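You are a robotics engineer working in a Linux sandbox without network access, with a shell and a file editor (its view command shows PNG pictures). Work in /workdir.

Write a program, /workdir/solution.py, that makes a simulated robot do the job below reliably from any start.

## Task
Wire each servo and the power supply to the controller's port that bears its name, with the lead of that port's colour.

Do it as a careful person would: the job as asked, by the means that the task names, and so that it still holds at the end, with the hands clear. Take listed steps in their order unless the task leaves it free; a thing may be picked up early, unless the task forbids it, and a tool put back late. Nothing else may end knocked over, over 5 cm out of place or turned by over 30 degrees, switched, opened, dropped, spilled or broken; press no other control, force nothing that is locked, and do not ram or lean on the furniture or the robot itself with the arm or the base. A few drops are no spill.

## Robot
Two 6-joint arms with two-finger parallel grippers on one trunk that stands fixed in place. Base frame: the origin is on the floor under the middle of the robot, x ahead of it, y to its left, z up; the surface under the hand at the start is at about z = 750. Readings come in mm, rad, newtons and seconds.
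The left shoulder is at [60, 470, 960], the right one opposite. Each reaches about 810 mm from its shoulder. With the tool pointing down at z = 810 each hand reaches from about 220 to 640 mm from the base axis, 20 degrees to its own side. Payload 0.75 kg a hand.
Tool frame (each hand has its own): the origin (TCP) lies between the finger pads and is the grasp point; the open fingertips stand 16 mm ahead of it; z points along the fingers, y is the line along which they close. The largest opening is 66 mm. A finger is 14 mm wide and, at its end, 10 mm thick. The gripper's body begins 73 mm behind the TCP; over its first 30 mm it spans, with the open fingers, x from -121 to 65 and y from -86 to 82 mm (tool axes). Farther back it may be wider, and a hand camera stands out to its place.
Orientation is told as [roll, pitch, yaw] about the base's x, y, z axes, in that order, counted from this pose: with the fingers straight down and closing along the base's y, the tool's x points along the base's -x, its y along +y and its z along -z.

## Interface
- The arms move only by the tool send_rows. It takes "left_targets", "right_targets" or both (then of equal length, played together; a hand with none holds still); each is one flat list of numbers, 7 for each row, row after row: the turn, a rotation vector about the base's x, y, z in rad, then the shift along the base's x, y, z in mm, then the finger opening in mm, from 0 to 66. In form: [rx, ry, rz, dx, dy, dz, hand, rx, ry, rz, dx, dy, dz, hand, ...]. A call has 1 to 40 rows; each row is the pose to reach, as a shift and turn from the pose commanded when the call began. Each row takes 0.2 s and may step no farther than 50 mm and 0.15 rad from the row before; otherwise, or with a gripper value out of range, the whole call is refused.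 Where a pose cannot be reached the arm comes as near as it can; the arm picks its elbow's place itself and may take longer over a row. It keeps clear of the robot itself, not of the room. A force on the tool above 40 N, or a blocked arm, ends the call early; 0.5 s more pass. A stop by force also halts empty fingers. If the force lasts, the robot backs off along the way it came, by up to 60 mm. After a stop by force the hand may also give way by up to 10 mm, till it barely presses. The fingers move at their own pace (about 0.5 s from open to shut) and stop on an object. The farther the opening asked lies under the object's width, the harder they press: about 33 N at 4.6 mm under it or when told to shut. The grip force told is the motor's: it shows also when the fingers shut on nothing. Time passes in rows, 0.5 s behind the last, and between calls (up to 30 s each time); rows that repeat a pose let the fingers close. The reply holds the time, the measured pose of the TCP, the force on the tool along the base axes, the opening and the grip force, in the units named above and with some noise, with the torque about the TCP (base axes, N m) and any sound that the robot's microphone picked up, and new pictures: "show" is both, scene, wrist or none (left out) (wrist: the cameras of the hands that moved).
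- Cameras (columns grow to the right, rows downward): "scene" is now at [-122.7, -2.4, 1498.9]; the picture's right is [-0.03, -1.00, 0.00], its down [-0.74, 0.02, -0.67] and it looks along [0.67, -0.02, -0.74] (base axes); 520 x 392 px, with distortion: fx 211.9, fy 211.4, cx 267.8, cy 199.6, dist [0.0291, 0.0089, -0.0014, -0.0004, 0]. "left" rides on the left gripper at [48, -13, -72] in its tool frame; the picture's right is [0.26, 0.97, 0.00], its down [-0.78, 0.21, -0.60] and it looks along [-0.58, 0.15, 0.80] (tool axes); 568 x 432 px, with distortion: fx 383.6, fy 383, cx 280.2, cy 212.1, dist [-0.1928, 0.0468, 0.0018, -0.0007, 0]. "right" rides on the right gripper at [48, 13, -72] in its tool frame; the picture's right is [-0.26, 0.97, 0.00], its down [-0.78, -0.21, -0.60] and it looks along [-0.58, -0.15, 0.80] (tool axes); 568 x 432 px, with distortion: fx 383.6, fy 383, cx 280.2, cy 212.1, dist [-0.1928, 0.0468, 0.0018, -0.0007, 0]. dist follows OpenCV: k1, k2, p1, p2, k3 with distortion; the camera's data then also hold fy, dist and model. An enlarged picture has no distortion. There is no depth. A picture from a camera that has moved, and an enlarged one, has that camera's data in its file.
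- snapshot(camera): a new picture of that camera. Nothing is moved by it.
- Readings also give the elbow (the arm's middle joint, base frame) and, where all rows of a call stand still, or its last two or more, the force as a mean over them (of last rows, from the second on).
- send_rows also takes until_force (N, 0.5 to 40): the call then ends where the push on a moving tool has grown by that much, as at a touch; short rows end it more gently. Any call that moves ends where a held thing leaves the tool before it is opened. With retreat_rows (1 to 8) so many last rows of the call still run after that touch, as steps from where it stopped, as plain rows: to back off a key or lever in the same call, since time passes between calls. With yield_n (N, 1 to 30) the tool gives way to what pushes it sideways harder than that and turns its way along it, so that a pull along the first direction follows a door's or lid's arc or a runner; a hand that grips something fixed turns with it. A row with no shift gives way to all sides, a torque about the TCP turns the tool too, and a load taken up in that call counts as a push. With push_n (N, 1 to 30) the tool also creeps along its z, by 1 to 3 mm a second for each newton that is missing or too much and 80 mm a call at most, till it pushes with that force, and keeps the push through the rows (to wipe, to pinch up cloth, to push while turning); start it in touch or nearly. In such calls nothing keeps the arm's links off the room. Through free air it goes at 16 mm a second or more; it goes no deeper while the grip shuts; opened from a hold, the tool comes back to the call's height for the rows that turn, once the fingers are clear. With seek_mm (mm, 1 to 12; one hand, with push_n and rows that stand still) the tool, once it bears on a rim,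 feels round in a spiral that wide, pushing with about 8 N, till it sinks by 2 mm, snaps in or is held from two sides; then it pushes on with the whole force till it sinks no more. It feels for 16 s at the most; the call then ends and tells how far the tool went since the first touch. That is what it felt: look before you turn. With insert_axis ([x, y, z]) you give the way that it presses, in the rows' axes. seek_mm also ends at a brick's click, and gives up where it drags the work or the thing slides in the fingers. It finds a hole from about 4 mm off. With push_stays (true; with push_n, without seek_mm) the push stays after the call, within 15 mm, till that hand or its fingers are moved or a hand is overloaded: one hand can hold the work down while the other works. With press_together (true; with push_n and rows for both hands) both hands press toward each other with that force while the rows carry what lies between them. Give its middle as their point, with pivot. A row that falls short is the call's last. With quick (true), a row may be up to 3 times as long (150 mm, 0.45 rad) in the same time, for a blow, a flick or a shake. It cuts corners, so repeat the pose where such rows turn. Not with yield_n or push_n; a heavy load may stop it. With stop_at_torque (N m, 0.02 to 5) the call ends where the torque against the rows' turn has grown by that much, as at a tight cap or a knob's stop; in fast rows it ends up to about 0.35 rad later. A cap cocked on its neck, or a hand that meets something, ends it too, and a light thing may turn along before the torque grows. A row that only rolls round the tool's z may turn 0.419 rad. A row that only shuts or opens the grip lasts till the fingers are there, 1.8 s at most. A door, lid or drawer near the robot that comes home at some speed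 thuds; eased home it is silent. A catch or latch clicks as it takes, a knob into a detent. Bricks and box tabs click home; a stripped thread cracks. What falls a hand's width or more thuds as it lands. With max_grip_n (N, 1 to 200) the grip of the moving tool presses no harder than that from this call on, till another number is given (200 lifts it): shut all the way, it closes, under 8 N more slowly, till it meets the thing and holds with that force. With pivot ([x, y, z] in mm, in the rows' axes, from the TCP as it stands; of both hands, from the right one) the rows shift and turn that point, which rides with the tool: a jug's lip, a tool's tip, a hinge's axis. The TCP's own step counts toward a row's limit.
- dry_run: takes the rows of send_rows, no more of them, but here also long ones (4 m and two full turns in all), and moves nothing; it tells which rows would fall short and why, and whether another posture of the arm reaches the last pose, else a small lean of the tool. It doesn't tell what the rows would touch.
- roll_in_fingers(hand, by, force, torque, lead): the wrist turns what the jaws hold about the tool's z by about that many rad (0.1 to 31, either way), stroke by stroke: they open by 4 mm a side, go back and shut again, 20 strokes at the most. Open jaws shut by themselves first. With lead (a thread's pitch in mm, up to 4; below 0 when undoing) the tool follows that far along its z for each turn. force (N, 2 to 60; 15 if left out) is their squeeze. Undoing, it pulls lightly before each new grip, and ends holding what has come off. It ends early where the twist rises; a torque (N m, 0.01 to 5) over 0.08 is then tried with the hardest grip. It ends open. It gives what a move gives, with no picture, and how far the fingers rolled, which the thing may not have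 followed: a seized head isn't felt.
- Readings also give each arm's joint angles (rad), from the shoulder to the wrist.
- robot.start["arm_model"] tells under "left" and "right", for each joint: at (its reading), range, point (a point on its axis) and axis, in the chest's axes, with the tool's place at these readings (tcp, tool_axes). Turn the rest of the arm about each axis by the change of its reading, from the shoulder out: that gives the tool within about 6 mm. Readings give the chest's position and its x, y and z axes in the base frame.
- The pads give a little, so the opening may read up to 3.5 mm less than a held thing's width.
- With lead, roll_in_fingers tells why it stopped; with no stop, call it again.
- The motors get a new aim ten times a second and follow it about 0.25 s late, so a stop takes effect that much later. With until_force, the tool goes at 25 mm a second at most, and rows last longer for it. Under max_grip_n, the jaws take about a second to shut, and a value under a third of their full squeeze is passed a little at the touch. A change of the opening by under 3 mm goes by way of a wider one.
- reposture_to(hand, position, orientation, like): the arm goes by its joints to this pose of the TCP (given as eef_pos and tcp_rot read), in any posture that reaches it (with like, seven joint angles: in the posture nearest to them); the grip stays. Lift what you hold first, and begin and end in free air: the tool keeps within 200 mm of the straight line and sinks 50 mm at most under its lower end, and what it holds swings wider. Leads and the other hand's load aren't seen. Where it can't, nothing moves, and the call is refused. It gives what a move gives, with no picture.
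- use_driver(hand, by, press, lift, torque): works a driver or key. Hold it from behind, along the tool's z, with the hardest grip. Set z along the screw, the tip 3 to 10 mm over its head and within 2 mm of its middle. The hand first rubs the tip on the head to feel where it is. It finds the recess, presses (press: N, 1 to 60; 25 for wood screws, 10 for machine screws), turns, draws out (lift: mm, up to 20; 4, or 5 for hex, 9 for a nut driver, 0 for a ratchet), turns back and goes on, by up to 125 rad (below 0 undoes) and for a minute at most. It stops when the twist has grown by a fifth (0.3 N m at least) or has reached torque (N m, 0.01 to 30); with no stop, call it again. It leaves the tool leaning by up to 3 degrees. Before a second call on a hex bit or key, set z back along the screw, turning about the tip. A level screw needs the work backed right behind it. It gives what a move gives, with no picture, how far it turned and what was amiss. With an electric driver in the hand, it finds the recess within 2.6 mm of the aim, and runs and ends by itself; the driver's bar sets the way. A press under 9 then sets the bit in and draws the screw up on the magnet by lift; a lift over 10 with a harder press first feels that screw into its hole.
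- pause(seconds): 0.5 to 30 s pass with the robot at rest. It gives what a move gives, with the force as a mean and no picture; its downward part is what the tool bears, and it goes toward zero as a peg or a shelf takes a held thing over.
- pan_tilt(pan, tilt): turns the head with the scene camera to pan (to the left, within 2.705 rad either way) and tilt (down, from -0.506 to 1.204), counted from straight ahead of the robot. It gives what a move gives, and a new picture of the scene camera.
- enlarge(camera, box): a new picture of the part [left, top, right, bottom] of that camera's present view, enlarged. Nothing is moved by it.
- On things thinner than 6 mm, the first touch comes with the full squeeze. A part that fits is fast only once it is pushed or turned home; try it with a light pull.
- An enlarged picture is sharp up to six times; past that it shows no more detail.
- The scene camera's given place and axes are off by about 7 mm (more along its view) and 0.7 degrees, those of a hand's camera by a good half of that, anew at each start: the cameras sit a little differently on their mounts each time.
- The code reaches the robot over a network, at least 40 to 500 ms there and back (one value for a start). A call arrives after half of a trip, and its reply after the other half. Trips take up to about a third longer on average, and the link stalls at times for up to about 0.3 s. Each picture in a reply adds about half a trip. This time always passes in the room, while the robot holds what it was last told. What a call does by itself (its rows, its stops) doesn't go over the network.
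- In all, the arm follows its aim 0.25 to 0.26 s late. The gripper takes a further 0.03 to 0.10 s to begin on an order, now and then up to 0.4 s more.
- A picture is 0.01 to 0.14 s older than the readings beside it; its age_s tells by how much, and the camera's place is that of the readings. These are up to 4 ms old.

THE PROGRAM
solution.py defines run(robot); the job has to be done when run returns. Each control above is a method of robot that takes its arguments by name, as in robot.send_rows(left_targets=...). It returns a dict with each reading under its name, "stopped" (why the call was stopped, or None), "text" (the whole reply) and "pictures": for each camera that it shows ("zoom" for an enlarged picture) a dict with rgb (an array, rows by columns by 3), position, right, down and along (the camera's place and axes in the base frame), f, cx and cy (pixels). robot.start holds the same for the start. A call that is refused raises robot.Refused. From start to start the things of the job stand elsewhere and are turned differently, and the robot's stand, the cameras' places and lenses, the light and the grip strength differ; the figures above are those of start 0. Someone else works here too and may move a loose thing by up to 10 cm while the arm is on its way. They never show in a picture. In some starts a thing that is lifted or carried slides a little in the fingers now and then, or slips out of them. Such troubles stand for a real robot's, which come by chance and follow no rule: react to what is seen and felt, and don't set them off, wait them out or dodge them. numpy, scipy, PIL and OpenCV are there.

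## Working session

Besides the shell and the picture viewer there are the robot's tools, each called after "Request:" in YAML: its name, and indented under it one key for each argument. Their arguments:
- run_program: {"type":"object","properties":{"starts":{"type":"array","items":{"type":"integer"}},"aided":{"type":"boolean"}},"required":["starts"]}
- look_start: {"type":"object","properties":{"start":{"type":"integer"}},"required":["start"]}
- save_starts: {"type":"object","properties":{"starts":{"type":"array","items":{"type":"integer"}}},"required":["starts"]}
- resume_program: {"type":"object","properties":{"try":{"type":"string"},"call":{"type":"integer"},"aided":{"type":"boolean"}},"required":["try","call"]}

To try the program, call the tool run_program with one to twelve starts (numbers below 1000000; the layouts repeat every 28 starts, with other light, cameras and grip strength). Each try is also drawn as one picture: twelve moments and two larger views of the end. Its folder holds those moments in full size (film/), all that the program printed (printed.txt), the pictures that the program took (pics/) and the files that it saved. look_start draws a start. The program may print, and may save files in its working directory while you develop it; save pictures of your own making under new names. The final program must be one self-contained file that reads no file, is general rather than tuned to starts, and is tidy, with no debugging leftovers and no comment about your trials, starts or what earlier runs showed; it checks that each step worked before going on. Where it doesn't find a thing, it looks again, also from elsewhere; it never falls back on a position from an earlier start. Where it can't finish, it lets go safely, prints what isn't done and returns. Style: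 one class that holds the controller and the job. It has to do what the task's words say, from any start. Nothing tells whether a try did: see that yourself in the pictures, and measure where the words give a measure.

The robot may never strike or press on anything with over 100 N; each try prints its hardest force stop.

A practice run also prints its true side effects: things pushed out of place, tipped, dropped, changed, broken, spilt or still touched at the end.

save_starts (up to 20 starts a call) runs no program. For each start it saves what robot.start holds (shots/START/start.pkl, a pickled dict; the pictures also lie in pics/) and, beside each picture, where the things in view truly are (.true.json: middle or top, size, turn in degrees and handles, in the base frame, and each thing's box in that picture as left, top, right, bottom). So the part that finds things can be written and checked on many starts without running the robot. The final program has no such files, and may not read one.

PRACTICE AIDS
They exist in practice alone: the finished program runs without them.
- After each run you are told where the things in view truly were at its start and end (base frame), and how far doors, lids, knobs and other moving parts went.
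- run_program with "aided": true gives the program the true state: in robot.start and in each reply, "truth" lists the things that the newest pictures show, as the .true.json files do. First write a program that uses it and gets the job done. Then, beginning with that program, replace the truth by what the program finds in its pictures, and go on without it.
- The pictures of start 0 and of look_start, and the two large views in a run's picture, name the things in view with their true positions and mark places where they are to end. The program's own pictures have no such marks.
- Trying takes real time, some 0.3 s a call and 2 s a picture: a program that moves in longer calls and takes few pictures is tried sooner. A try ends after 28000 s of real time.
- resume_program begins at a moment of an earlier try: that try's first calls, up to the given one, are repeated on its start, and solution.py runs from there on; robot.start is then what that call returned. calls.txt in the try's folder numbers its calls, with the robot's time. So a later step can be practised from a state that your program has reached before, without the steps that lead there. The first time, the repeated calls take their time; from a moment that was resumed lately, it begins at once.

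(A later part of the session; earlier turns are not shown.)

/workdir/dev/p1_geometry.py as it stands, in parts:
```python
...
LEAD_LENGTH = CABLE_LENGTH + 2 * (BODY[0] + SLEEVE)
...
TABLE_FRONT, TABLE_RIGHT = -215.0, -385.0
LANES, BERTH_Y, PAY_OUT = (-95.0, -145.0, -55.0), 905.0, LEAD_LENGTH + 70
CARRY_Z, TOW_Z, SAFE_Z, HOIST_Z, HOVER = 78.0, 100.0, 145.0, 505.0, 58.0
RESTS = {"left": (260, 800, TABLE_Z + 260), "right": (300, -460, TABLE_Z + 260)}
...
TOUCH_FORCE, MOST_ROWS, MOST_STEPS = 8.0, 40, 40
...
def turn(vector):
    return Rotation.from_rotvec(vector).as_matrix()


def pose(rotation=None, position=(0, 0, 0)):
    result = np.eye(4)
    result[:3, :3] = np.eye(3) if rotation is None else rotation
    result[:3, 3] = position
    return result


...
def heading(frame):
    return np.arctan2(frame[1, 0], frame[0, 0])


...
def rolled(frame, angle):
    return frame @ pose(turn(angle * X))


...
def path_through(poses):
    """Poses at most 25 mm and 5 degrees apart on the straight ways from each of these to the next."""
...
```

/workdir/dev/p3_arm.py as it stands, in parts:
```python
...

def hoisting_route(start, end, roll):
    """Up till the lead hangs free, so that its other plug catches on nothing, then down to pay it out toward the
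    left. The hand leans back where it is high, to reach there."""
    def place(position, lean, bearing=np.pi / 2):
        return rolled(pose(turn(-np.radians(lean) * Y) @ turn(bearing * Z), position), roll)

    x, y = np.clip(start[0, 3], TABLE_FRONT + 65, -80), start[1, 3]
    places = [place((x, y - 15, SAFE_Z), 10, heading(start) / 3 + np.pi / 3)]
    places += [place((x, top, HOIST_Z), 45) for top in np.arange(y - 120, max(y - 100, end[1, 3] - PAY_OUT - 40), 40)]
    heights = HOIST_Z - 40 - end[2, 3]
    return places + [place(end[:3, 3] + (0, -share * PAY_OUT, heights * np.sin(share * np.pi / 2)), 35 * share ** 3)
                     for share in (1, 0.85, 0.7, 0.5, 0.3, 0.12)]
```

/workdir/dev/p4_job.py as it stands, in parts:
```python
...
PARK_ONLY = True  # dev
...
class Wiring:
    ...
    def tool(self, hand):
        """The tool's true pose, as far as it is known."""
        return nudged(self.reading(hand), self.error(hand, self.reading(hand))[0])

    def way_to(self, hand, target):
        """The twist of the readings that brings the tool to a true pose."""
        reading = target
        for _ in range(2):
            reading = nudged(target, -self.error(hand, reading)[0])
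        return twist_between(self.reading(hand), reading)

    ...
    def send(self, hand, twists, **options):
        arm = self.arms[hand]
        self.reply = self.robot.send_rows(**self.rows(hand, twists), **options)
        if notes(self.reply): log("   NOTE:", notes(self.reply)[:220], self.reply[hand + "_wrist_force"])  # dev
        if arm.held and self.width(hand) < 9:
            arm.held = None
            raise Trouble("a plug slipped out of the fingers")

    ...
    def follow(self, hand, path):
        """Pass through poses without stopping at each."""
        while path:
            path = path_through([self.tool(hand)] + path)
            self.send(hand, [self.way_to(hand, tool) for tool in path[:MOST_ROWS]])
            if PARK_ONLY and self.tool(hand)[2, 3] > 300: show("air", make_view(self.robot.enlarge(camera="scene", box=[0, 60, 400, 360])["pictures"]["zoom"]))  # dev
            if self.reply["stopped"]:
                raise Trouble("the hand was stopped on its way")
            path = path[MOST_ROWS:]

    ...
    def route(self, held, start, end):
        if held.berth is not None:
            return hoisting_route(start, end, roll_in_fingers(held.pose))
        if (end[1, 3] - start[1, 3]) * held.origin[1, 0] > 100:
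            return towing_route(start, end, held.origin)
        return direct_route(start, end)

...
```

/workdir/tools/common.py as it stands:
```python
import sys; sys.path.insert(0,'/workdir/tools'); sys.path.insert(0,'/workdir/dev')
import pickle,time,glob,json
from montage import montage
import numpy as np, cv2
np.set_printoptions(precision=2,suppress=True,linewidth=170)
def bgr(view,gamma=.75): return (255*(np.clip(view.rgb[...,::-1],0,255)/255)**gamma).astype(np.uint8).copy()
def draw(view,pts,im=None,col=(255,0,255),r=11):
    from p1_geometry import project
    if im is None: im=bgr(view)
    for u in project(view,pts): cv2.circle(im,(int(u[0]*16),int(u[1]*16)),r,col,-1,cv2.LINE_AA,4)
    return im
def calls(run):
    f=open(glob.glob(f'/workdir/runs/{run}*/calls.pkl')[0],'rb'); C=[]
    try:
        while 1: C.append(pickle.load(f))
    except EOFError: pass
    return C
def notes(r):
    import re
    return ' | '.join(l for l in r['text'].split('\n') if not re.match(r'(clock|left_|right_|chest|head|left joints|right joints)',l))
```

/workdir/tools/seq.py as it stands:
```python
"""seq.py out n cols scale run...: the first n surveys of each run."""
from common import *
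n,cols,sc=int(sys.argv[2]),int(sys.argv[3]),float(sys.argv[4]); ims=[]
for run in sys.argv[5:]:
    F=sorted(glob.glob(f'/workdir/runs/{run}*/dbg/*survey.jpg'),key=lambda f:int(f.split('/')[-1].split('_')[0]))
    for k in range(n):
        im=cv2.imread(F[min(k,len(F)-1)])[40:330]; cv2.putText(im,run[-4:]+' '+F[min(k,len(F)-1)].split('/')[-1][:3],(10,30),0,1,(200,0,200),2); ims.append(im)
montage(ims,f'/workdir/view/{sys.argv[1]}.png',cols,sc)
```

View /workdir/view/m.png

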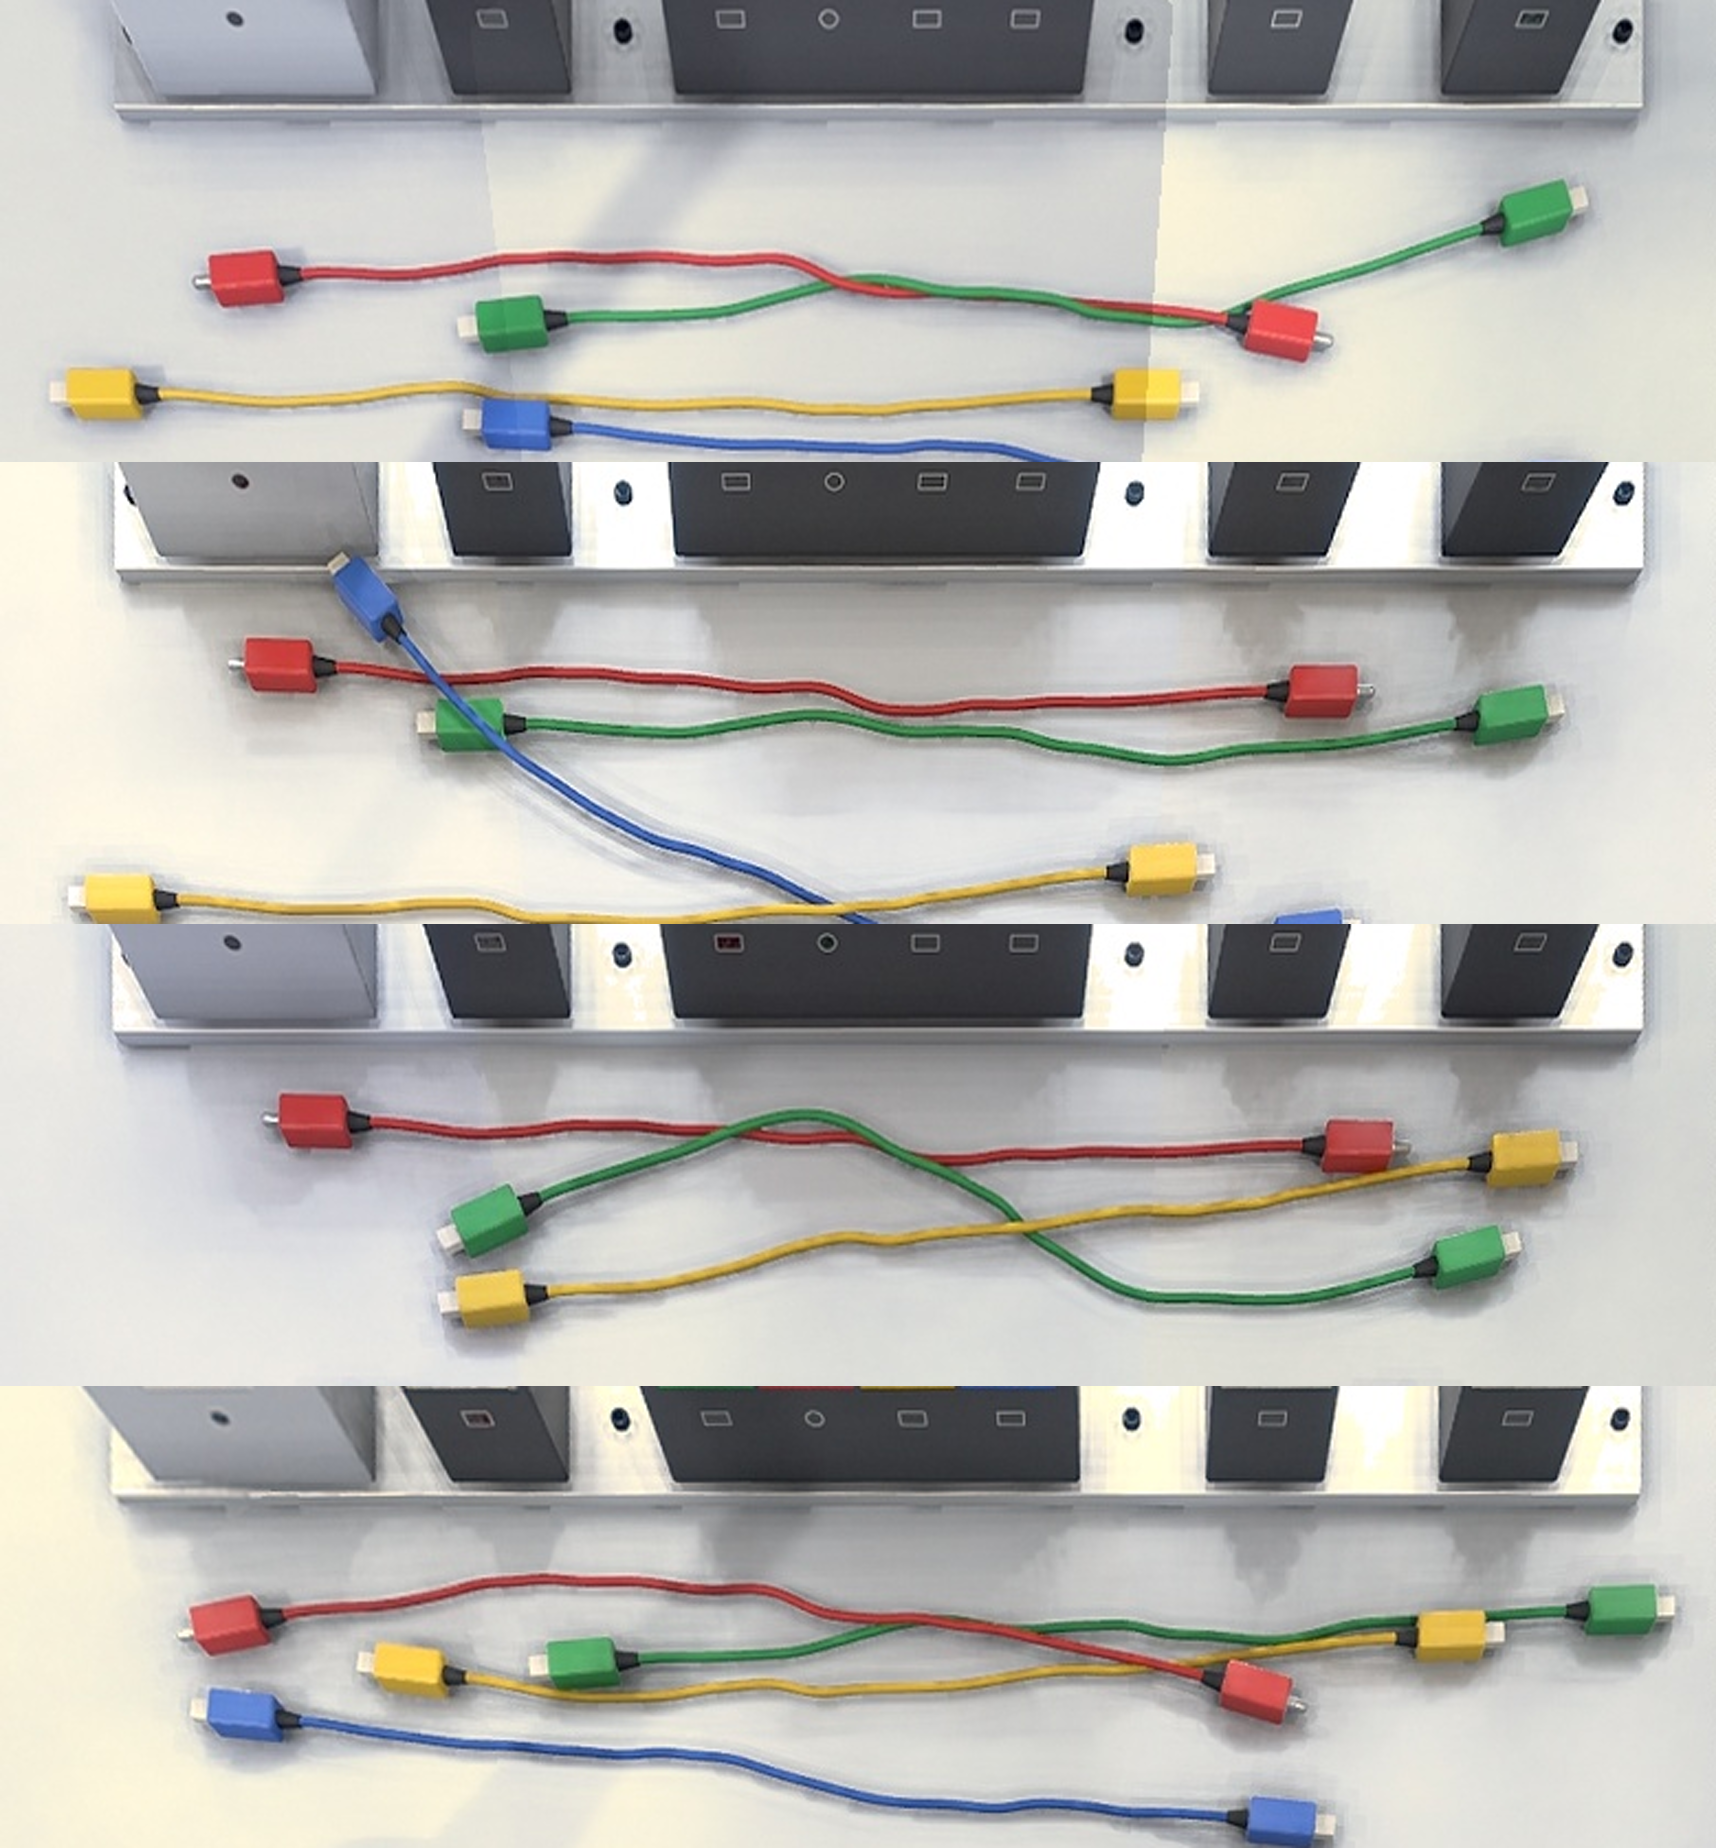

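```bash
cd /workdir; python3 - <<'E'
p='dev/p3_arm.py'; s=open(p).read()
old=s[s.index("def hoisting_route"):]
new='''def hoisting_route(start, end, roll):
    """Toward the left at a height where the lead's other plug trails on its nose, so that it neither swings nor
    catches on other cables, then down. The hand leans back where it is high, to reach there."""
    def place(position, lean, bearing=np.pi / 2):
        return rolled(pose(turn(-np.radians(lean) * Y) @ turn(bearing * Z), position), roll)

    x, y = np.clip(start[0, 3], TABLE_FRONT + 65, -80), start[1, 3]
    places = [place((x, y - 15, SAFE_Z), 10, heading(start) / 3 + np.pi / 3)]
    places += [place((end[0, 3], top, HOIST_Z), 38) for top in np.arange(y - 120, max(y - 100, end[1, 3] - PAY_OUT - 40), 40)]
    return places + [place(end[:3, 3] + (0, -share * PAY_OUT, (HOIST_Z - end[2, 3]) * np.sin(share * np.pi / 2)), 30 * share ** 2)
                     for share in (1, 0.75, 0.5, 0.3, 0.12) if end[1, 3] - share * PAY_OUT > y - 100]
'''
s=s.replace(old,new); open(p,'w').write(s)
p='dev/p1_geometry.py'; s=open(p).read()
s=s.replace("905.0, LEAD_LENGTH + 70","905.0, 370.0").replace("145.0, 505.0,","145.0, 405.0,")
open(p,'w').write(s)
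p='dev/p4_job.py'; s=open(p).read()
s=s.replace("""        if held.berth is not None:
            return hoisting_route""","""        if held.berth is not None and all(lower != held.colour for _, lower in self.crossings):
            return hoisting_route""")
s=s.replace('''            path = path_through([self.tool(hand)] + path)
            self.send(hand, [self.way_to(hand, tool) for tool in path[:MOST_ROWS]])
            if PARK_ONLY and self.tool(hand)[2, 3] > 300''','''            path = path_through([self.tool(hand)] + path)
            if PARK_ONLY: MOST_ROWS = 26  # dev
            else: MOST_ROWS = 40  # dev
            self.send(hand, [self.way_to(hand, tool) for tool in path[:MOST_ROWS]])
            if PARK_ONLY and self.tool(hand)[2, 3] > 300''')
open(p,'w').write(s)
E
python3 tools/build.py; cd tools; (python3 t27.py g 0 2 > /tmp/a.txt &) ; python3 t27.py g 1 2 > /tmp/b.txt; sleep 12; cat /tmp/a.txt /tmp/b.txt | cut -c1-130
```

```text
1577 lines
423 -40 y1L11,0,0:3.2>(-95,905,90°) b1L0,0,0:3.5>(-145,905,90°) r1L11,-8,0:3.7>(-55,905,90°) g0R18,0,0:0.3 g1L18,0,-15:0.4 y0L33,0
423 60 y1L22,0,0:3.1>(-95,905,90°) b1L11,8,0:3.7>(-145,905,90°) r1L11,-8,0:4.1>(-55,905,90°) g0R18,0,0:0.0 g1L18,0,-15:0.4 y0L33,0
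473 -40 y1L11,0,0:3.2>(-95,905,90°) b1L11,0,0:3.3>(-145,905,90°) r1L11,-8,0:3.7>(-55,905,90°) g0R18,0,0:0.1 g1L23,0,-15:0.6 y0L33,
473 60 y1L22,0,0:3.1>(-95,905,90°) b1L11,0,0:3.2>(-145,905,90°) r1L11,-8,0:4.2>(-55,905,90°) g0R18,0,0:0.0 g1L18,0,-15:0.4 y0L33,0
523 -90 y1L22,0,0:3.1>(-95,905,90°) b1L11,0,0:3.2>(-145,905,90°) r1L11,-8,0:3.7>(-55,905,90°) g0R18,0,0:0.1 g1R33,-16,0:2.7 y0L33,
523 10 y1L22,0,0:3.1>(-95,905,90°) b1L22,0,0:3.1>(-145,905,90°) r1L11,-8,0:4.1>(-55,905,90°) g0R18,0,0:0.0 g1L23,0,-15:0.5 y0L33,0
523 110 b1L22,0,0:3.3>(-145,905,90°) y1L33,0,0:3.6>(-95,905,90°) r1L22,-16,0:5.6>(-55,860,90°)!1.0 g0R18,0,0:0.3 g1L18,0,-15:0.4 y
423 10 y1L11,0,0:3.2>(-95,905,90°) b1L0,0,0:3.6>(-145,905,90°) r1L11,-8,0:3.8>(-55,905,90°) g0R18,0,0:0.0 g1L18,0,-15:0.4 y0L33,0,
423 110 y1L22,0,0:3.1>(-95,905,90°) b1L11,8,0:3.8>(-145,905,90°) r1L11,-8,0:5.2>(-55,905,90°)!1.0 g0R18,0,0:0.1 g1L18,0,-15:0.4 y0
473 10 y1L22,0,0:3.1>(-95,905,90°) b1L11,0,0:3.2>(-145,905,90°) r1L11,-8,0:3.7>(-55,905,90°) g0R18,0,0:0.0 g1L18,0,-15:0.4 y0L33,0
473 110 b1L22,0,0:3.2>(-145,905,90°) y1L22,0,0:3.3>(-95,905,90°) r1L0,0,0:5.1DRAG 6s
523 -40 y1L22,0,0:3.1>(-95,905,90°) b1L11,0,0:3.2>(-145,905,90°) r1L11,-8,0:3.7>(-55,905,90°) g0R18,0,0:0.0 g1L33,0,-15:1.0 y0L33,
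523 60 b1L22,0,0:3.1>(-145,905,90°) y1L22,0,0:3.2>(-95,905,90°) r1L22,-16,0:4.7>(-55,905,90°) g0R18,0,0:0.0 g1L18,0,-15:0.4 y0L33,
```

Request:
run_program:
  starts: [7056,7064,7066,7068,7070,7071,7075,7079]

```text
start 7056: the program ran to its end; ended at 361 s after 172 calls; force stops 0; side effects: none; picture: runs/024_start7056/film.png
truly, at the start (base frame, mm): green lead middle [318.0, -58.0, 753.0]; green plug middle [324.0, 176.0, 756.0], turned -1.0 degrees; green plug middle [313.0, -292.0, 756.0], turned 179.0 degrees; red lead middle [379.0, -30.0, 753.0]; red plug middle [370.0, 204.0, 756.0], turned 2.0 degrees; red plug middle [387.0, -265.0, 756.0], turned -178.0 degrees; yellow lead middle [265.0, 65.0, 754.0]; yellow plug middle [289.0, 278.0, 756.0], turned -41.0 degrees; yellow plug middle [288.0, -161.0, 756.0], turned 168.0 degrees; blue lead middle [287.0, 61.0, 753.0]; blue plug middle [334.0, 290.0, 756.0], turned -14.0 degrees; blue plug middle [244.0, -169.0, 756.0], turned 170.0 degrees; small canvas panel middle [633.0, -238.0, 755.0], turned -92.0 degrees; small canvas panel middle [635.0, -235.0, 752.0], turned -88.0 degrees; flat brush middle [620.0, 115.0, 754.0], turned -2.0 degrees; fat round brush middle [620.0, -15.0, 754.0], turned -1.0 degrees
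truly, at the end (base frame, mm): green lead middle [321.0, -57.0, 753.0]; green plug middle [323.0, 178.0, 756.0], turned 1.0 degrees; green plug middle [313.0, -291.0, 756.0], turned 179.0 degrees; red lead middle [355.0, 683.0, 753.0]; red plug middle [365.0, 917.0, 758.0], turned 1.0 degrees; red plug middle [352.0, 448.0, 756.0], turned 180.0 degrees; yellow lead middle [322.0, 683.0, 753.0]; yellow plug middle [324.0, 917.0, 756.0], turned 0.0 degrees; yellow plug middle [324.0, 448.0, 756.0], turned 180.0 degrees; blue lead middle [252.0, 682.0, 753.0]; blue plug middle [274.0, 914.0, 757.0], turned 1.0 degrees; blue plug middle [244.0, 448.0, 756.0], turned 178.0 degrees
truly, parts that move: black turntable turns from 0 (shut) to 360 (open) degrees: -0 at the start, -0 to -0 on the way, -0 at the end
Not done: the blue lead at its port, the yellow lead at its port, the red lead at its port, the green lead at its port, the yellow lead at its device, the blue lead at its device, the green lead at its device, the red lead at its device
steps 3 failed 0 short: [None, None, None, None, None, None, None, None]

start 7064: the program ran to its end; ended at 400 s after 190 calls; force stops 0; side effects: none; picture: runs/024_start7064/film.png
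truly, at the start (base frame, mm): green lead middle [449.0, -91.0, 753.0]; green plug middle [450.0, 144.0, 756.0], turned 1.0 degrees; green plug middle [455.0, -324.0, 756.0], turned -171.0 degrees; red lead middle [470.0, -5.0, 753.0]; red plug middle [477.0, 230.0, 756.0], turned -2.0 degrees; red plug middle [466.0, -240.0, 756.0], turned 180.0 degrees; yellow lead middle [371.0, 67.0, 754.0]; yellow plug middle [371.0, 301.0, 756.0], turned 0.0 degrees; yellow plug middle [385.0, -167.0, 756.0], turned -177.0 degrees; blue lead middle [388.0, -7.0, 757.0]; blue plug middle [502.0, 189.0, 762.0], turned -51.0 degrees; blue plug middle [355.0, -233.0, 756.0], turned -173.0 degrees
truly, at the end (base frame, mm): green lead middle [448.0, -91.0, 753.0]; green plug middle [450.0, 144.0, 756.0], turned 1.0 degrees; green plug middle [455.0, -324.0, 756.0], turned -171.0 degrees; red lead middle [455.0, 623.0, 753.0]; red plug middle [462.0, 857.0, 758.0], turned 1.0 degrees; red plug middle [459.0, 389.0, 756.0], turned -179.0 degrees; yellow lead middle [424.0, 639.0, 753.0]; yellow plug middle [421.0, 873.0, 757.0], turned 3.0 degrees; yellow plug middle [434.0, 405.0, 756.0], turned -178.0 degrees; blue lead middle [351.0, 639.0, 753.0]; blue plug middle [371.0, 870.0, 758.0], turned 3.0 degrees; blue plug middle [349.0, 405.0, 756.0], turned -180.0 degrees
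truly, parts that move: top drawer cabinet drawer slides from 0 (shut) to 455 (open) mm: 0 at the start, 0 to 0 on the way, 0 at the end; black turntable turns from 0 (shut) to 360 (open) degrees: -0 at the start, -0 to -0 on the way, -0 at the end
the blue plug has moved; looking again
Not done: the blue lead at its port, the yellow lead at its port, the red lead at its port, the green lead at its port, the yellow lead at its device, the blue lead at its device, the red lead at its device, the green lead at its device
steps 4 failed 1 short: [None, None, None, None, None, None, None, None]

start 7066: the program ran to its end; ended at 395 s after 173 calls; force stops 0; side effects: none; picture: runs/024_start7066/film.png
truly, at the start (base frame, mm): green lead middle [441.0, -33.0, 754.0]; green plug middle [435.0, 185.0, 756.0], turned 25.0 degrees; green plug middle [418.0, -255.0, 756.0], turned -166.0 degrees; red lead middle [475.0, 29.0, 753.0]; red plug middle [480.0, 264.0, 756.0], turned -1.0 degrees; red plug middle [469.0, -206.0, 756.0], turned 179.0 degrees; yellow lead middle [434.0, -48.0, 754.0]; yellow plug middle [400.0, 184.0, 756.0], turned 7.0 degrees; yellow plug middle [463.0, -280.0, 756.0], turned -175.0 degrees; blue lead middle [341.0, 9.0, 753.0]; blue plug middle [341.0, 244.0, 756.0], turned 0.0 degrees; blue plug middle [340.0, -225.0, 756.0], turned 180.0 degrees; flat brush middle [720.0, 115.0, 754.0], turned -2.0 degrees; liner brush middle [715.0, 50.0, 753.0], turned 3.0 degrees
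truly, at the end (base frame, mm): green lead middle [439.0, 635.0, 753.0]; green plug middle [429.0, 869.0, 756.0], turned 1.0 degrees; green plug middle [426.0, 402.0, 756.0], turned 163.0 degrees; red lead middle [469.0, 678.0, 753.0]; red plug middle [472.0, 913.0, 757.0], turned 3.0 degrees; red plug middle [472.0, 444.0, 756.0], turned -179.0 degrees; yellow lead middle [460.0, 224.0, 754.0]; yellow plug middle [422.0, 450.0, 758.0], turned 28.0 degrees; yellow plug middle [455.0, -9.0, 756.0], turned 176.0 degrees; blue lead middle [374.0, 679.0, 753.0]; blue plug middle [380.0, 914.0, 757.0], turned 1.0 degrees; blue plug middle [368.0, 445.0, 756.0], turned 178.0 degrees
truly, parts that move: top drawer cabinet drawer slides from 0 (shut) to 455 (open) mm: 0 at the start, 0 to 0 on the way, 0 at the end; black turntable turns from 0 (shut) to 360 (open) degrees: -0 at the start, -0 to -0 on the way, -0 at the end
Not done: the blue lead at its port, the yellow lead at its port, the red lead at its port, the green lead at its port, the yellow lead at its device, the red lead at its device, the blue lead at its device, the green lead at its device
steps 3 failed 0 short: [None, None, None, None, None, None, None, None]

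start 7068: the program ran to its end; ended at 358 s after 179 calls; force stops 0; side effects: none; picture: runs/024_start7068/film.png
truly, at the start (base frame, mm): green lead middle [443.0, -170.0, 753.0]; green plug middle [447.0, 65.0, 756.0], turned 1.0 degrees; green plug middle [438.0, -404.0, 756.0], turned 179.0 degrees; red lead middle [482.0, 9.0, 753.0]; red plug middle [477.0, 244.0, 756.0], turned 1.0 degrees; red plug middle [487.0, -226.0, 756.0], turned -179.0 degrees; yellow lead middle [438.0, -61.0, 754.0]; yellow plug middle [422.0, 171.0, 756.0], turned -7.0 degrees; yellow plug middle [472.0, -291.0, 756.0], turned -180.0 degrees; blue lead middle [356.0, -125.0, 753.0]; blue plug middle [356.0, 109.0, 756.0], turned 0.0 degrees; blue plug middle [357.0, -360.0, 756.0], turned -180.0 degrees
truly, at the end (base frame, mm): green lead middle [443.0, -169.0, 753.0]; green plug middle [446.0, 65.0, 756.0], turned 1.0 degrees; green plug middle [438.0, -404.0, 756.0], turned 179.0 degrees; red lead middle [465.0, 578.0, 753.0]; red plug middle [466.0, 813.0, 757.0], turned 0.0 degrees; red plug middle [471.0, 344.0, 756.0], turned -179.0 degrees; yellow lead middle [411.0, 583.0, 753.0]; yellow plug middle [425.0, 815.0, 758.0], turned 2.0 degrees; yellow plug middle [413.0, 349.0, 756.0], turned -178.0 degrees; blue lead middle [349.0, 585.0, 753.0]; blue plug middle [377.0, 816.0, 758.0], turned 1.0 degrees; blue plug middle [351.0, 353.0, 756.0], turned -173.0 degrees
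truly, parts that move: top drawer cabinet drawer slides from 0 (shut) to 455 (open) mm: 0 at the start, 0 to 0 on the way, 0 at the end; black turntable turns from 0 (shut) to 360 (open) degrees: -0 at the start, -0 to -0 on the way, -0 at the end
Not done: the blue lead at its port, the yellow lead at its port, the red lead at its port, the green lead at its port, the blue lead at its device, the yellow lead at its device, the green lead at its device, the red lead at its device
steps 3 failed 0 short: [None, None, None, None, None, None, None, None]

start 7070: the program ran to its end; ended at 344 s after 172 calls; force stops 0; side effects: none; picture: runs/024_start7070/film.png
truly, at the start (base frame, mm): green lead middle [361.0, 9.0, 753.0]; green plug middle [344.0, 242.0, 756.0], turned 5.0 degrees; green plug middle [368.0, -226.0, 756.0], turned -179.0 degrees; red lead middle [369.0, 170.0, 754.0]; red plug middle [362.0, 402.0, 756.0], turned 11.0 degrees; red plug middle [331.0, -61.0, 757.0], turned 164.0 degrees; yellow lead middle [341.0, 86.0, 753.0]; yellow plug middle [341.0, 319.0, 756.0], turned -8.0 degrees; yellow plug middle [357.0, -148.0, 756.0], turned -178.0 degrees; blue lead middle [297.0, 161.0, 753.0]; blue plug middle [321.0, 394.0, 756.0], turned -6.0 degrees; blue plug middle [273.0, -72.0, 756.0], turned 174.0 degrees; small canvas panel middle [633.0, -138.0, 755.0], turned -92.0 degrees; small canvas panel middle [635.0, -135.0, 752.0], turned -88.0 degrees; fat round brush middle [620.0, 85.0, 754.0], turned -1.0 degrees; liner brush middle [615.0, 150.0, 753.0], turned 3.0 degrees
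truly, at the end (base frame, mm): green lead middle [361.0, 9.0, 753.0]; green plug middle [345.0, 243.0, 756.0], turned 6.0 degrees; green plug middle [368.0, -225.0, 756.0], turned -179.0 degrees; red lead middle [376.0, 786.0, 753.0]; red plug middle [374.0, 1021.0, 757.0], turned 2.0 degrees; red plug middle [363.0, 553.0, 756.0], turned 164.0 degrees; yellow lead middle [335.0, 781.0, 753.0]; yellow plug middle [332.0, 1015.0, 757.0], turned 1.0 degrees; yellow plug middle [340.0, 546.0, 756.0], turned 180.0 degrees; blue lead middle [278.0, 781.0, 753.0]; blue plug middle [275.0, 546.0, 756.0], turned 179.0 degrees
truly, parts that move: black turntable turns from 0 (shut) to 360 (open) degrees: -0 at the start, -0 to -0 on the way, -0 at the end
Not done: the blue lead at its port, the yellow lead at its port, the red lead at its port, the green lead at its port, the yellow lead at its device, the blue lead at its device, the red lead at its device, the green lead at its device
steps 3 failed 0 short: [None, None, None, None, None, None, None, None]

start 7071: the program ran to its end; ended at 327 s after 143 calls; force stops 0; side effects: none; picture: runs/024_start7071/film.png
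truly, at the start (base frame, mm): green lead middle [438.0, -57.0, 754.0]; green plug middle [423.0, 175.0, 756.0], turned 6.0 degrees; green plug middle [473.0, -286.0, 756.0], turned -164.0 degrees; red lead middle [445.0, 61.0, 754.0]; red plug middle [444.0, 295.0, 756.0], turned 5.0 degrees; red plug middle [420.0, -172.0, 757.0], turned 168.0 degrees; yellow lead middle [391.0, 124.0, 753.0]; yellow plug middle [391.0, 359.0, 756.0], turned 0.0 degrees; yellow plug middle [391.0, -110.0, 756.0], turned 180.0 degrees; blue lead middle [363.0, -61.0, 753.0]; blue plug middle [377.0, 173.0, 756.0], turned -4.0 degrees; blue plug middle [348.0, -295.0, 756.0], turned 176.0 degrees; small canvas panel middle [733.0, -238.0, 755.0], turned -92.0 degrees; small canvas panel middle [735.0, -235.0, 752.0], turned -88.0 degrees
truly, at the end (base frame, mm): green lead middle [417.0, 682.0, 753.0]; green plug middle [427.0, 915.0, 756.0], turned 0.0 degrees; green plug middle [414.0, 450.0, 756.0], turned -176.0 degrees; red lead middle [456.0, 580.0, 756.0]; red plug middle [444.0, 413.0, 758.0], turned 11.0 degrees; red plug middle [399.0, 522.0, 758.0], turned -113.0 degrees; yellow lead middle [393.0, 316.0, 753.0]; yellow plug middle [383.0, 550.0, 756.0], turned 7.0 degrees; yellow plug middle [391.0, 81.0, 756.0], turned 178.0 degrees; blue lead middle [366.0, 685.0, 753.0]; blue plug middle [390.0, 917.0, 757.0], turned 3.0 degrees; blue plug middle [337.0, 453.0, 756.0], turned 174.0 degrees
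truly, parts that move: top drawer cabinet drawer slides from 0 (shut) to 455 (open) mm: 0 at the start, 0 to 0 on the way, 0 at the end; black turntable turns from 0 (shut) to 360 (open) degrees: -0 at the start, -0 to -0 on the way, -0 at the end
Not done: the blue lead at its port, the yellow lead at its port, the red lead at its port, the green lead at its port, the yellow lead at its device, the blue lead at its device, the green lead at its device, the red lead at its device
steps 2 failed 0 short: [None, None, None, None, None, None, None, None]

start 7075: the program ran to its end; ended at 397 s after 189 calls; force stops 0; side effects: none; picture: runs/024_start7075/film.png
truly, at the start (base frame, mm): green lead middle [370.0, -16.0, 753.0]; green plug middle [387.0, 216.0, 756.0], turned 0.0 degrees; green plug middle [353.0, -248.0, 756.0], turned 178.0 degrees; red lead middle [411.0, 87.0, 753.0]; red plug middle [393.0, 321.0, 756.0], turned 4.0 degrees; red plug middle [429.0, -147.0, 756.0], turned -176.0 degrees; yellow lead middle [342.0, 69.0, 754.0]; yellow plug middle [319.0, 301.0, 756.0], turned 11.0 degrees; yellow plug middle [371.0, -162.0, 757.0], turned -164.0 degrees; blue lead middle [365.0, -46.0, 754.0]; blue plug middle [284.0, 173.0, 756.0], turned 26.0 degrees; blue plug middle [413.0, -274.0, 756.0], turned -177.0 degrees; small canvas panel middle [683.0, -238.0, 755.0], turned -92.0 degrees; fat round brush middle [670.0, -15.0, 754.0], turned -1.0 degrees; small canvas panel middle [685.0, -235.0, 752.0], turned -88.0 degrees
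truly, at the end (base frame, mm): green lead middle [368.0, -14.0, 753.0]; green plug middle [387.0, 219.0, 756.0], turned 1.0 degrees; green plug middle [353.0, -248.0, 756.0], turned 179.0 degrees; red lead middle [414.0, 684.0, 753.0]; red plug middle [417.0, 450.0, 756.0], turned -180.0 degrees; yellow lead middle [374.0, 684.0, 753.0]; yellow plug middle [374.0, 919.0, 756.0], turned 1.0 degrees; yellow plug middle [378.0, 450.0, 756.0], turned -180.0 degrees; blue lead middle [324.0, 683.0, 753.0]; blue plug middle [331.0, 449.0, 756.0], turned -179.0 degrees
truly, parts that move: top drawer cabinet drawer slides from 0 (shut) to 455 (open) mm: 0 at the start, 0 to 0 on the way, 0 at the end; black turntable turns from 0 (shut) to 360 (open) degrees: -0 at the start, -0 to -0 on the way, -0 at the end
Not done: the blue lead at its port, the yellow lead at its port, the red lead at its port, the green lead at its port, the red lead at its device, the green lead at its device, the blue lead at its device, the yellow lead at its device
steps 3 failed 0 short: [None, None, None, None, None, None, None, None]

start 7079: the program ran to its end; ended at 345 s after 173 calls; force stops 0; side effects: none; picture: runs/024_start7079/film.png
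truly, at the start (base frame, mm): green lead middle [449.0, 55.0, 753.0]; green plug middle [402.0, 285.0, 757.0], turned 16.0 degrees; green plug middle [480.0, -177.0, 756.0], turned -173.0 degrees; red lead middle [475.0, 190.0, 753.0]; red plug middle [467.0, 425.0, 756.0], turned 2.0 degrees; red plug middle [483.0, -45.0, 756.0], turned -178.0 degrees; yellow lead middle [358.0, 154.0, 753.0]; yellow plug middle [375.0, 388.0, 756.0], turned -4.0 degrees; yellow plug middle [340.0, -80.0, 756.0], turned 176.0 degrees; blue lead middle [411.0, 132.0, 753.0]; blue plug middle [429.0, 366.0, 756.0], turned -7.0 degrees; blue plug middle [397.0, -102.0, 756.0], turned 177.0 degrees
truly, at the end (base frame, mm): green lead middle [420.0, 780.0, 753.0]; green plug middle [427.0, 1014.0, 757.0], turned 3.0 degrees; green plug middle [419.0, 545.0, 756.0], turned 180.0 degrees; red lead middle [468.0, 720.0, 753.0]; red plug middle [465.0, 955.0, 757.0], turned 1.0 degrees; red plug middle [470.0, 485.0, 756.0], turned 180.0 degrees; yellow lead middle [358.0, 154.0, 753.0]; yellow plug middle [375.0, 388.0, 756.0], turned -4.0 degrees; yellow plug middle [340.0, -80.0, 756.0], turned 176.0 degrees; blue lead middle [377.0, 779.0, 753.0]; blue plug middle [378.0, 1013.0, 757.0], turned 0.0 degrees; blue plug middle [384.0, 545.0, 756.0], turned -179.0 degrees
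truly, parts that move: top drawer cabinet drawer slides from 0 (shut) to 455 (open) mm: 0 at the start, 0 to 0 on the way, 0 at the end; black turntable turns from 0 (shut) to 360 (open) degrees: -0 at the start, -0 to -0 on the way, -0 at the end
Not done: the blue lead at its port, the yellow lead at its port, the red lead at its port, the green lead at its port, the blue lead at its device, the yellow lead at its device, the red lead at its device, the green lead at its device
steps 3 failed 0 short: [None, None, None, None, None, None, None, None]
```

```bash
cd /workdir/tools; python3 seq.py m 4 4 0.35 024_start7056 024_start7064 024_start7066 024_start7068 024_start7070 024_start7071 024_start7075 024_start7079; cp ../view/m.png ../view/m1.png; python3 - <<'E'
import cv2, glob, numpy as np
fs = sorted(glob.glob('../runs/024_start7066/dbg/*air*'))+sorted(glob.glob('../runs/024_start7071/dbg/*air*'))+sorted(glob.glob('../runs/024_start7056/dbg/*air*'))
print([f[-28:] for f in fs])
ims=[cv2.resize(cv2.imread(f)[:300],(600,320)) for f in fs[:9]]
while len(ims)%3: ims.append(ims[0]*0)
cv2.imwrite('../view/m.png',np.vstack([np.hstack(ims[i:i+3]) for i in range(0,len(ims),3)]))
E
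grep -n "PLAN\|crossings\|route\|lay down\|DO\|TROUBLE\|NOTE" ../runs/024_start70{66,71}/out.txt | cut -c18-200
```

```text
['_start7066/dbg/077_5_air.jpg', '_start7066/dbg/155_8_air.jpg', '_start7071/dbg/073_6_air.jpg', '_start7071/dbg/075_7_air.jpg', '_start7056/dbg/074_5_air.jpg', '_start7056/dbg/113_1_air.jpg', '_start7056/dbg/153_7_air.jpg']
7066/out.txt:30:[52]   crossings {('yellow', 'green'), ('green', 'red')}
7066/out.txt:31:[52] PLAN ['yellow', 'green', 'blue', 'red']
7066/out.txt:40:[60] DO move_plug left blue [-183.9  236.7    5.3] -> 165.6 (22, 0, 0, 1, False) 3.13 
7066/out.txt:47:[75]   lay down at [-145.   905.     8.5] [ 0.  0. 90.] tool [-144.9  899.7   18.6] 4.0
7066/out.txt:48:[75]   route [(-151, 201, 154), (-151, 96, 412), (-151, 136, 412)] [0.2 0.1 0.1 0.7 0.2]
7066/out.txt:60:[92]   crossings {('yellow', 'green'), ('green', 'red')}
7066/out.txt:68:[99] DO move_plug left green [-90.6 176.8   4.9] -> 63.0 (0, 0, 0, 1, False) 4.41 
7066/out.txt:75:[111]   lay down at [-95.  860.    8.5] [ 0.  0. 90.] tool [-95.  861.9  20. ] 5.36
7066/out.txt:76:[111]   route [(-91, 193, 111), (-91, 250, 111), (-91, 307, 111)] [0.  0.1 0.1 0.2 0.2]
7066/out.txt:88:[129]   crossings set()
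7066/out.txt:96:[138] DO move_plug left red [-44.9 275.2   4.7] -> 275.6 (22, -8, 0, 1, True) 4.7 
7066/out.txt:105:[153]   lay down at [-55.  905.    8.5] [ 5.6  0.  90. ] tool [-54.5 898.   24.5] 6.52
7066/out.txt:106:[153]   route [(-82, 240, 160), (-64, 135, 417), (-64, 175, 417)] [0.5 0.3 0.1 0.9 0.5]
7066/out.txt:118:[172]   crossings {('yellow', 'green')}
7071/out.txt:30:[52]   crossings {('red', 'green'), ('green', 'red')}
7071/out.txt:31:[52] PLAN ['yellow', 'green', 'blue', 'red']
7071/out.txt:39:[60] DO move_plug left blue [-147.3  164.9    5.7] -> 165.6 (11, 0, 0, -7, False) 3.71 
7071/out.txt:47:[71]   lay down at [-145.   905.     8.5] [42.1  0.  90. ] tool [-152.7  897.    20.4] 4.35
7071/out.txt:48:[71]   route [(-149, 133, 155), (-151, 28, 413), (-151, 68, 413)] [0.5 0.3 0.1 1.3 0.2]
7071/out.txt:60:[100]   crossings {('red', 'green'), ('green', 'red')}
7071/out.txt:70:[110] DO move_plug left green [-103.2  169.1    4. ] -> 63.0 (22, 0, 0, 1, False) 3.1 
7071/out.txt:77:[126]   lay down at [-95.  905.    8.5] [ 0.  0. 90.] tool [-95.  900.6  18.1] 4.86
7071/out.txt:78:[126]   route [(-101, 166, 109), (-101, 224, 109), (-101, 282, 109)] [0.  0.1 0.1 0.2 0.2]
7071/out.txt:90:[142]   crossings {('red', 'green'), ('green', 'red')}
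```

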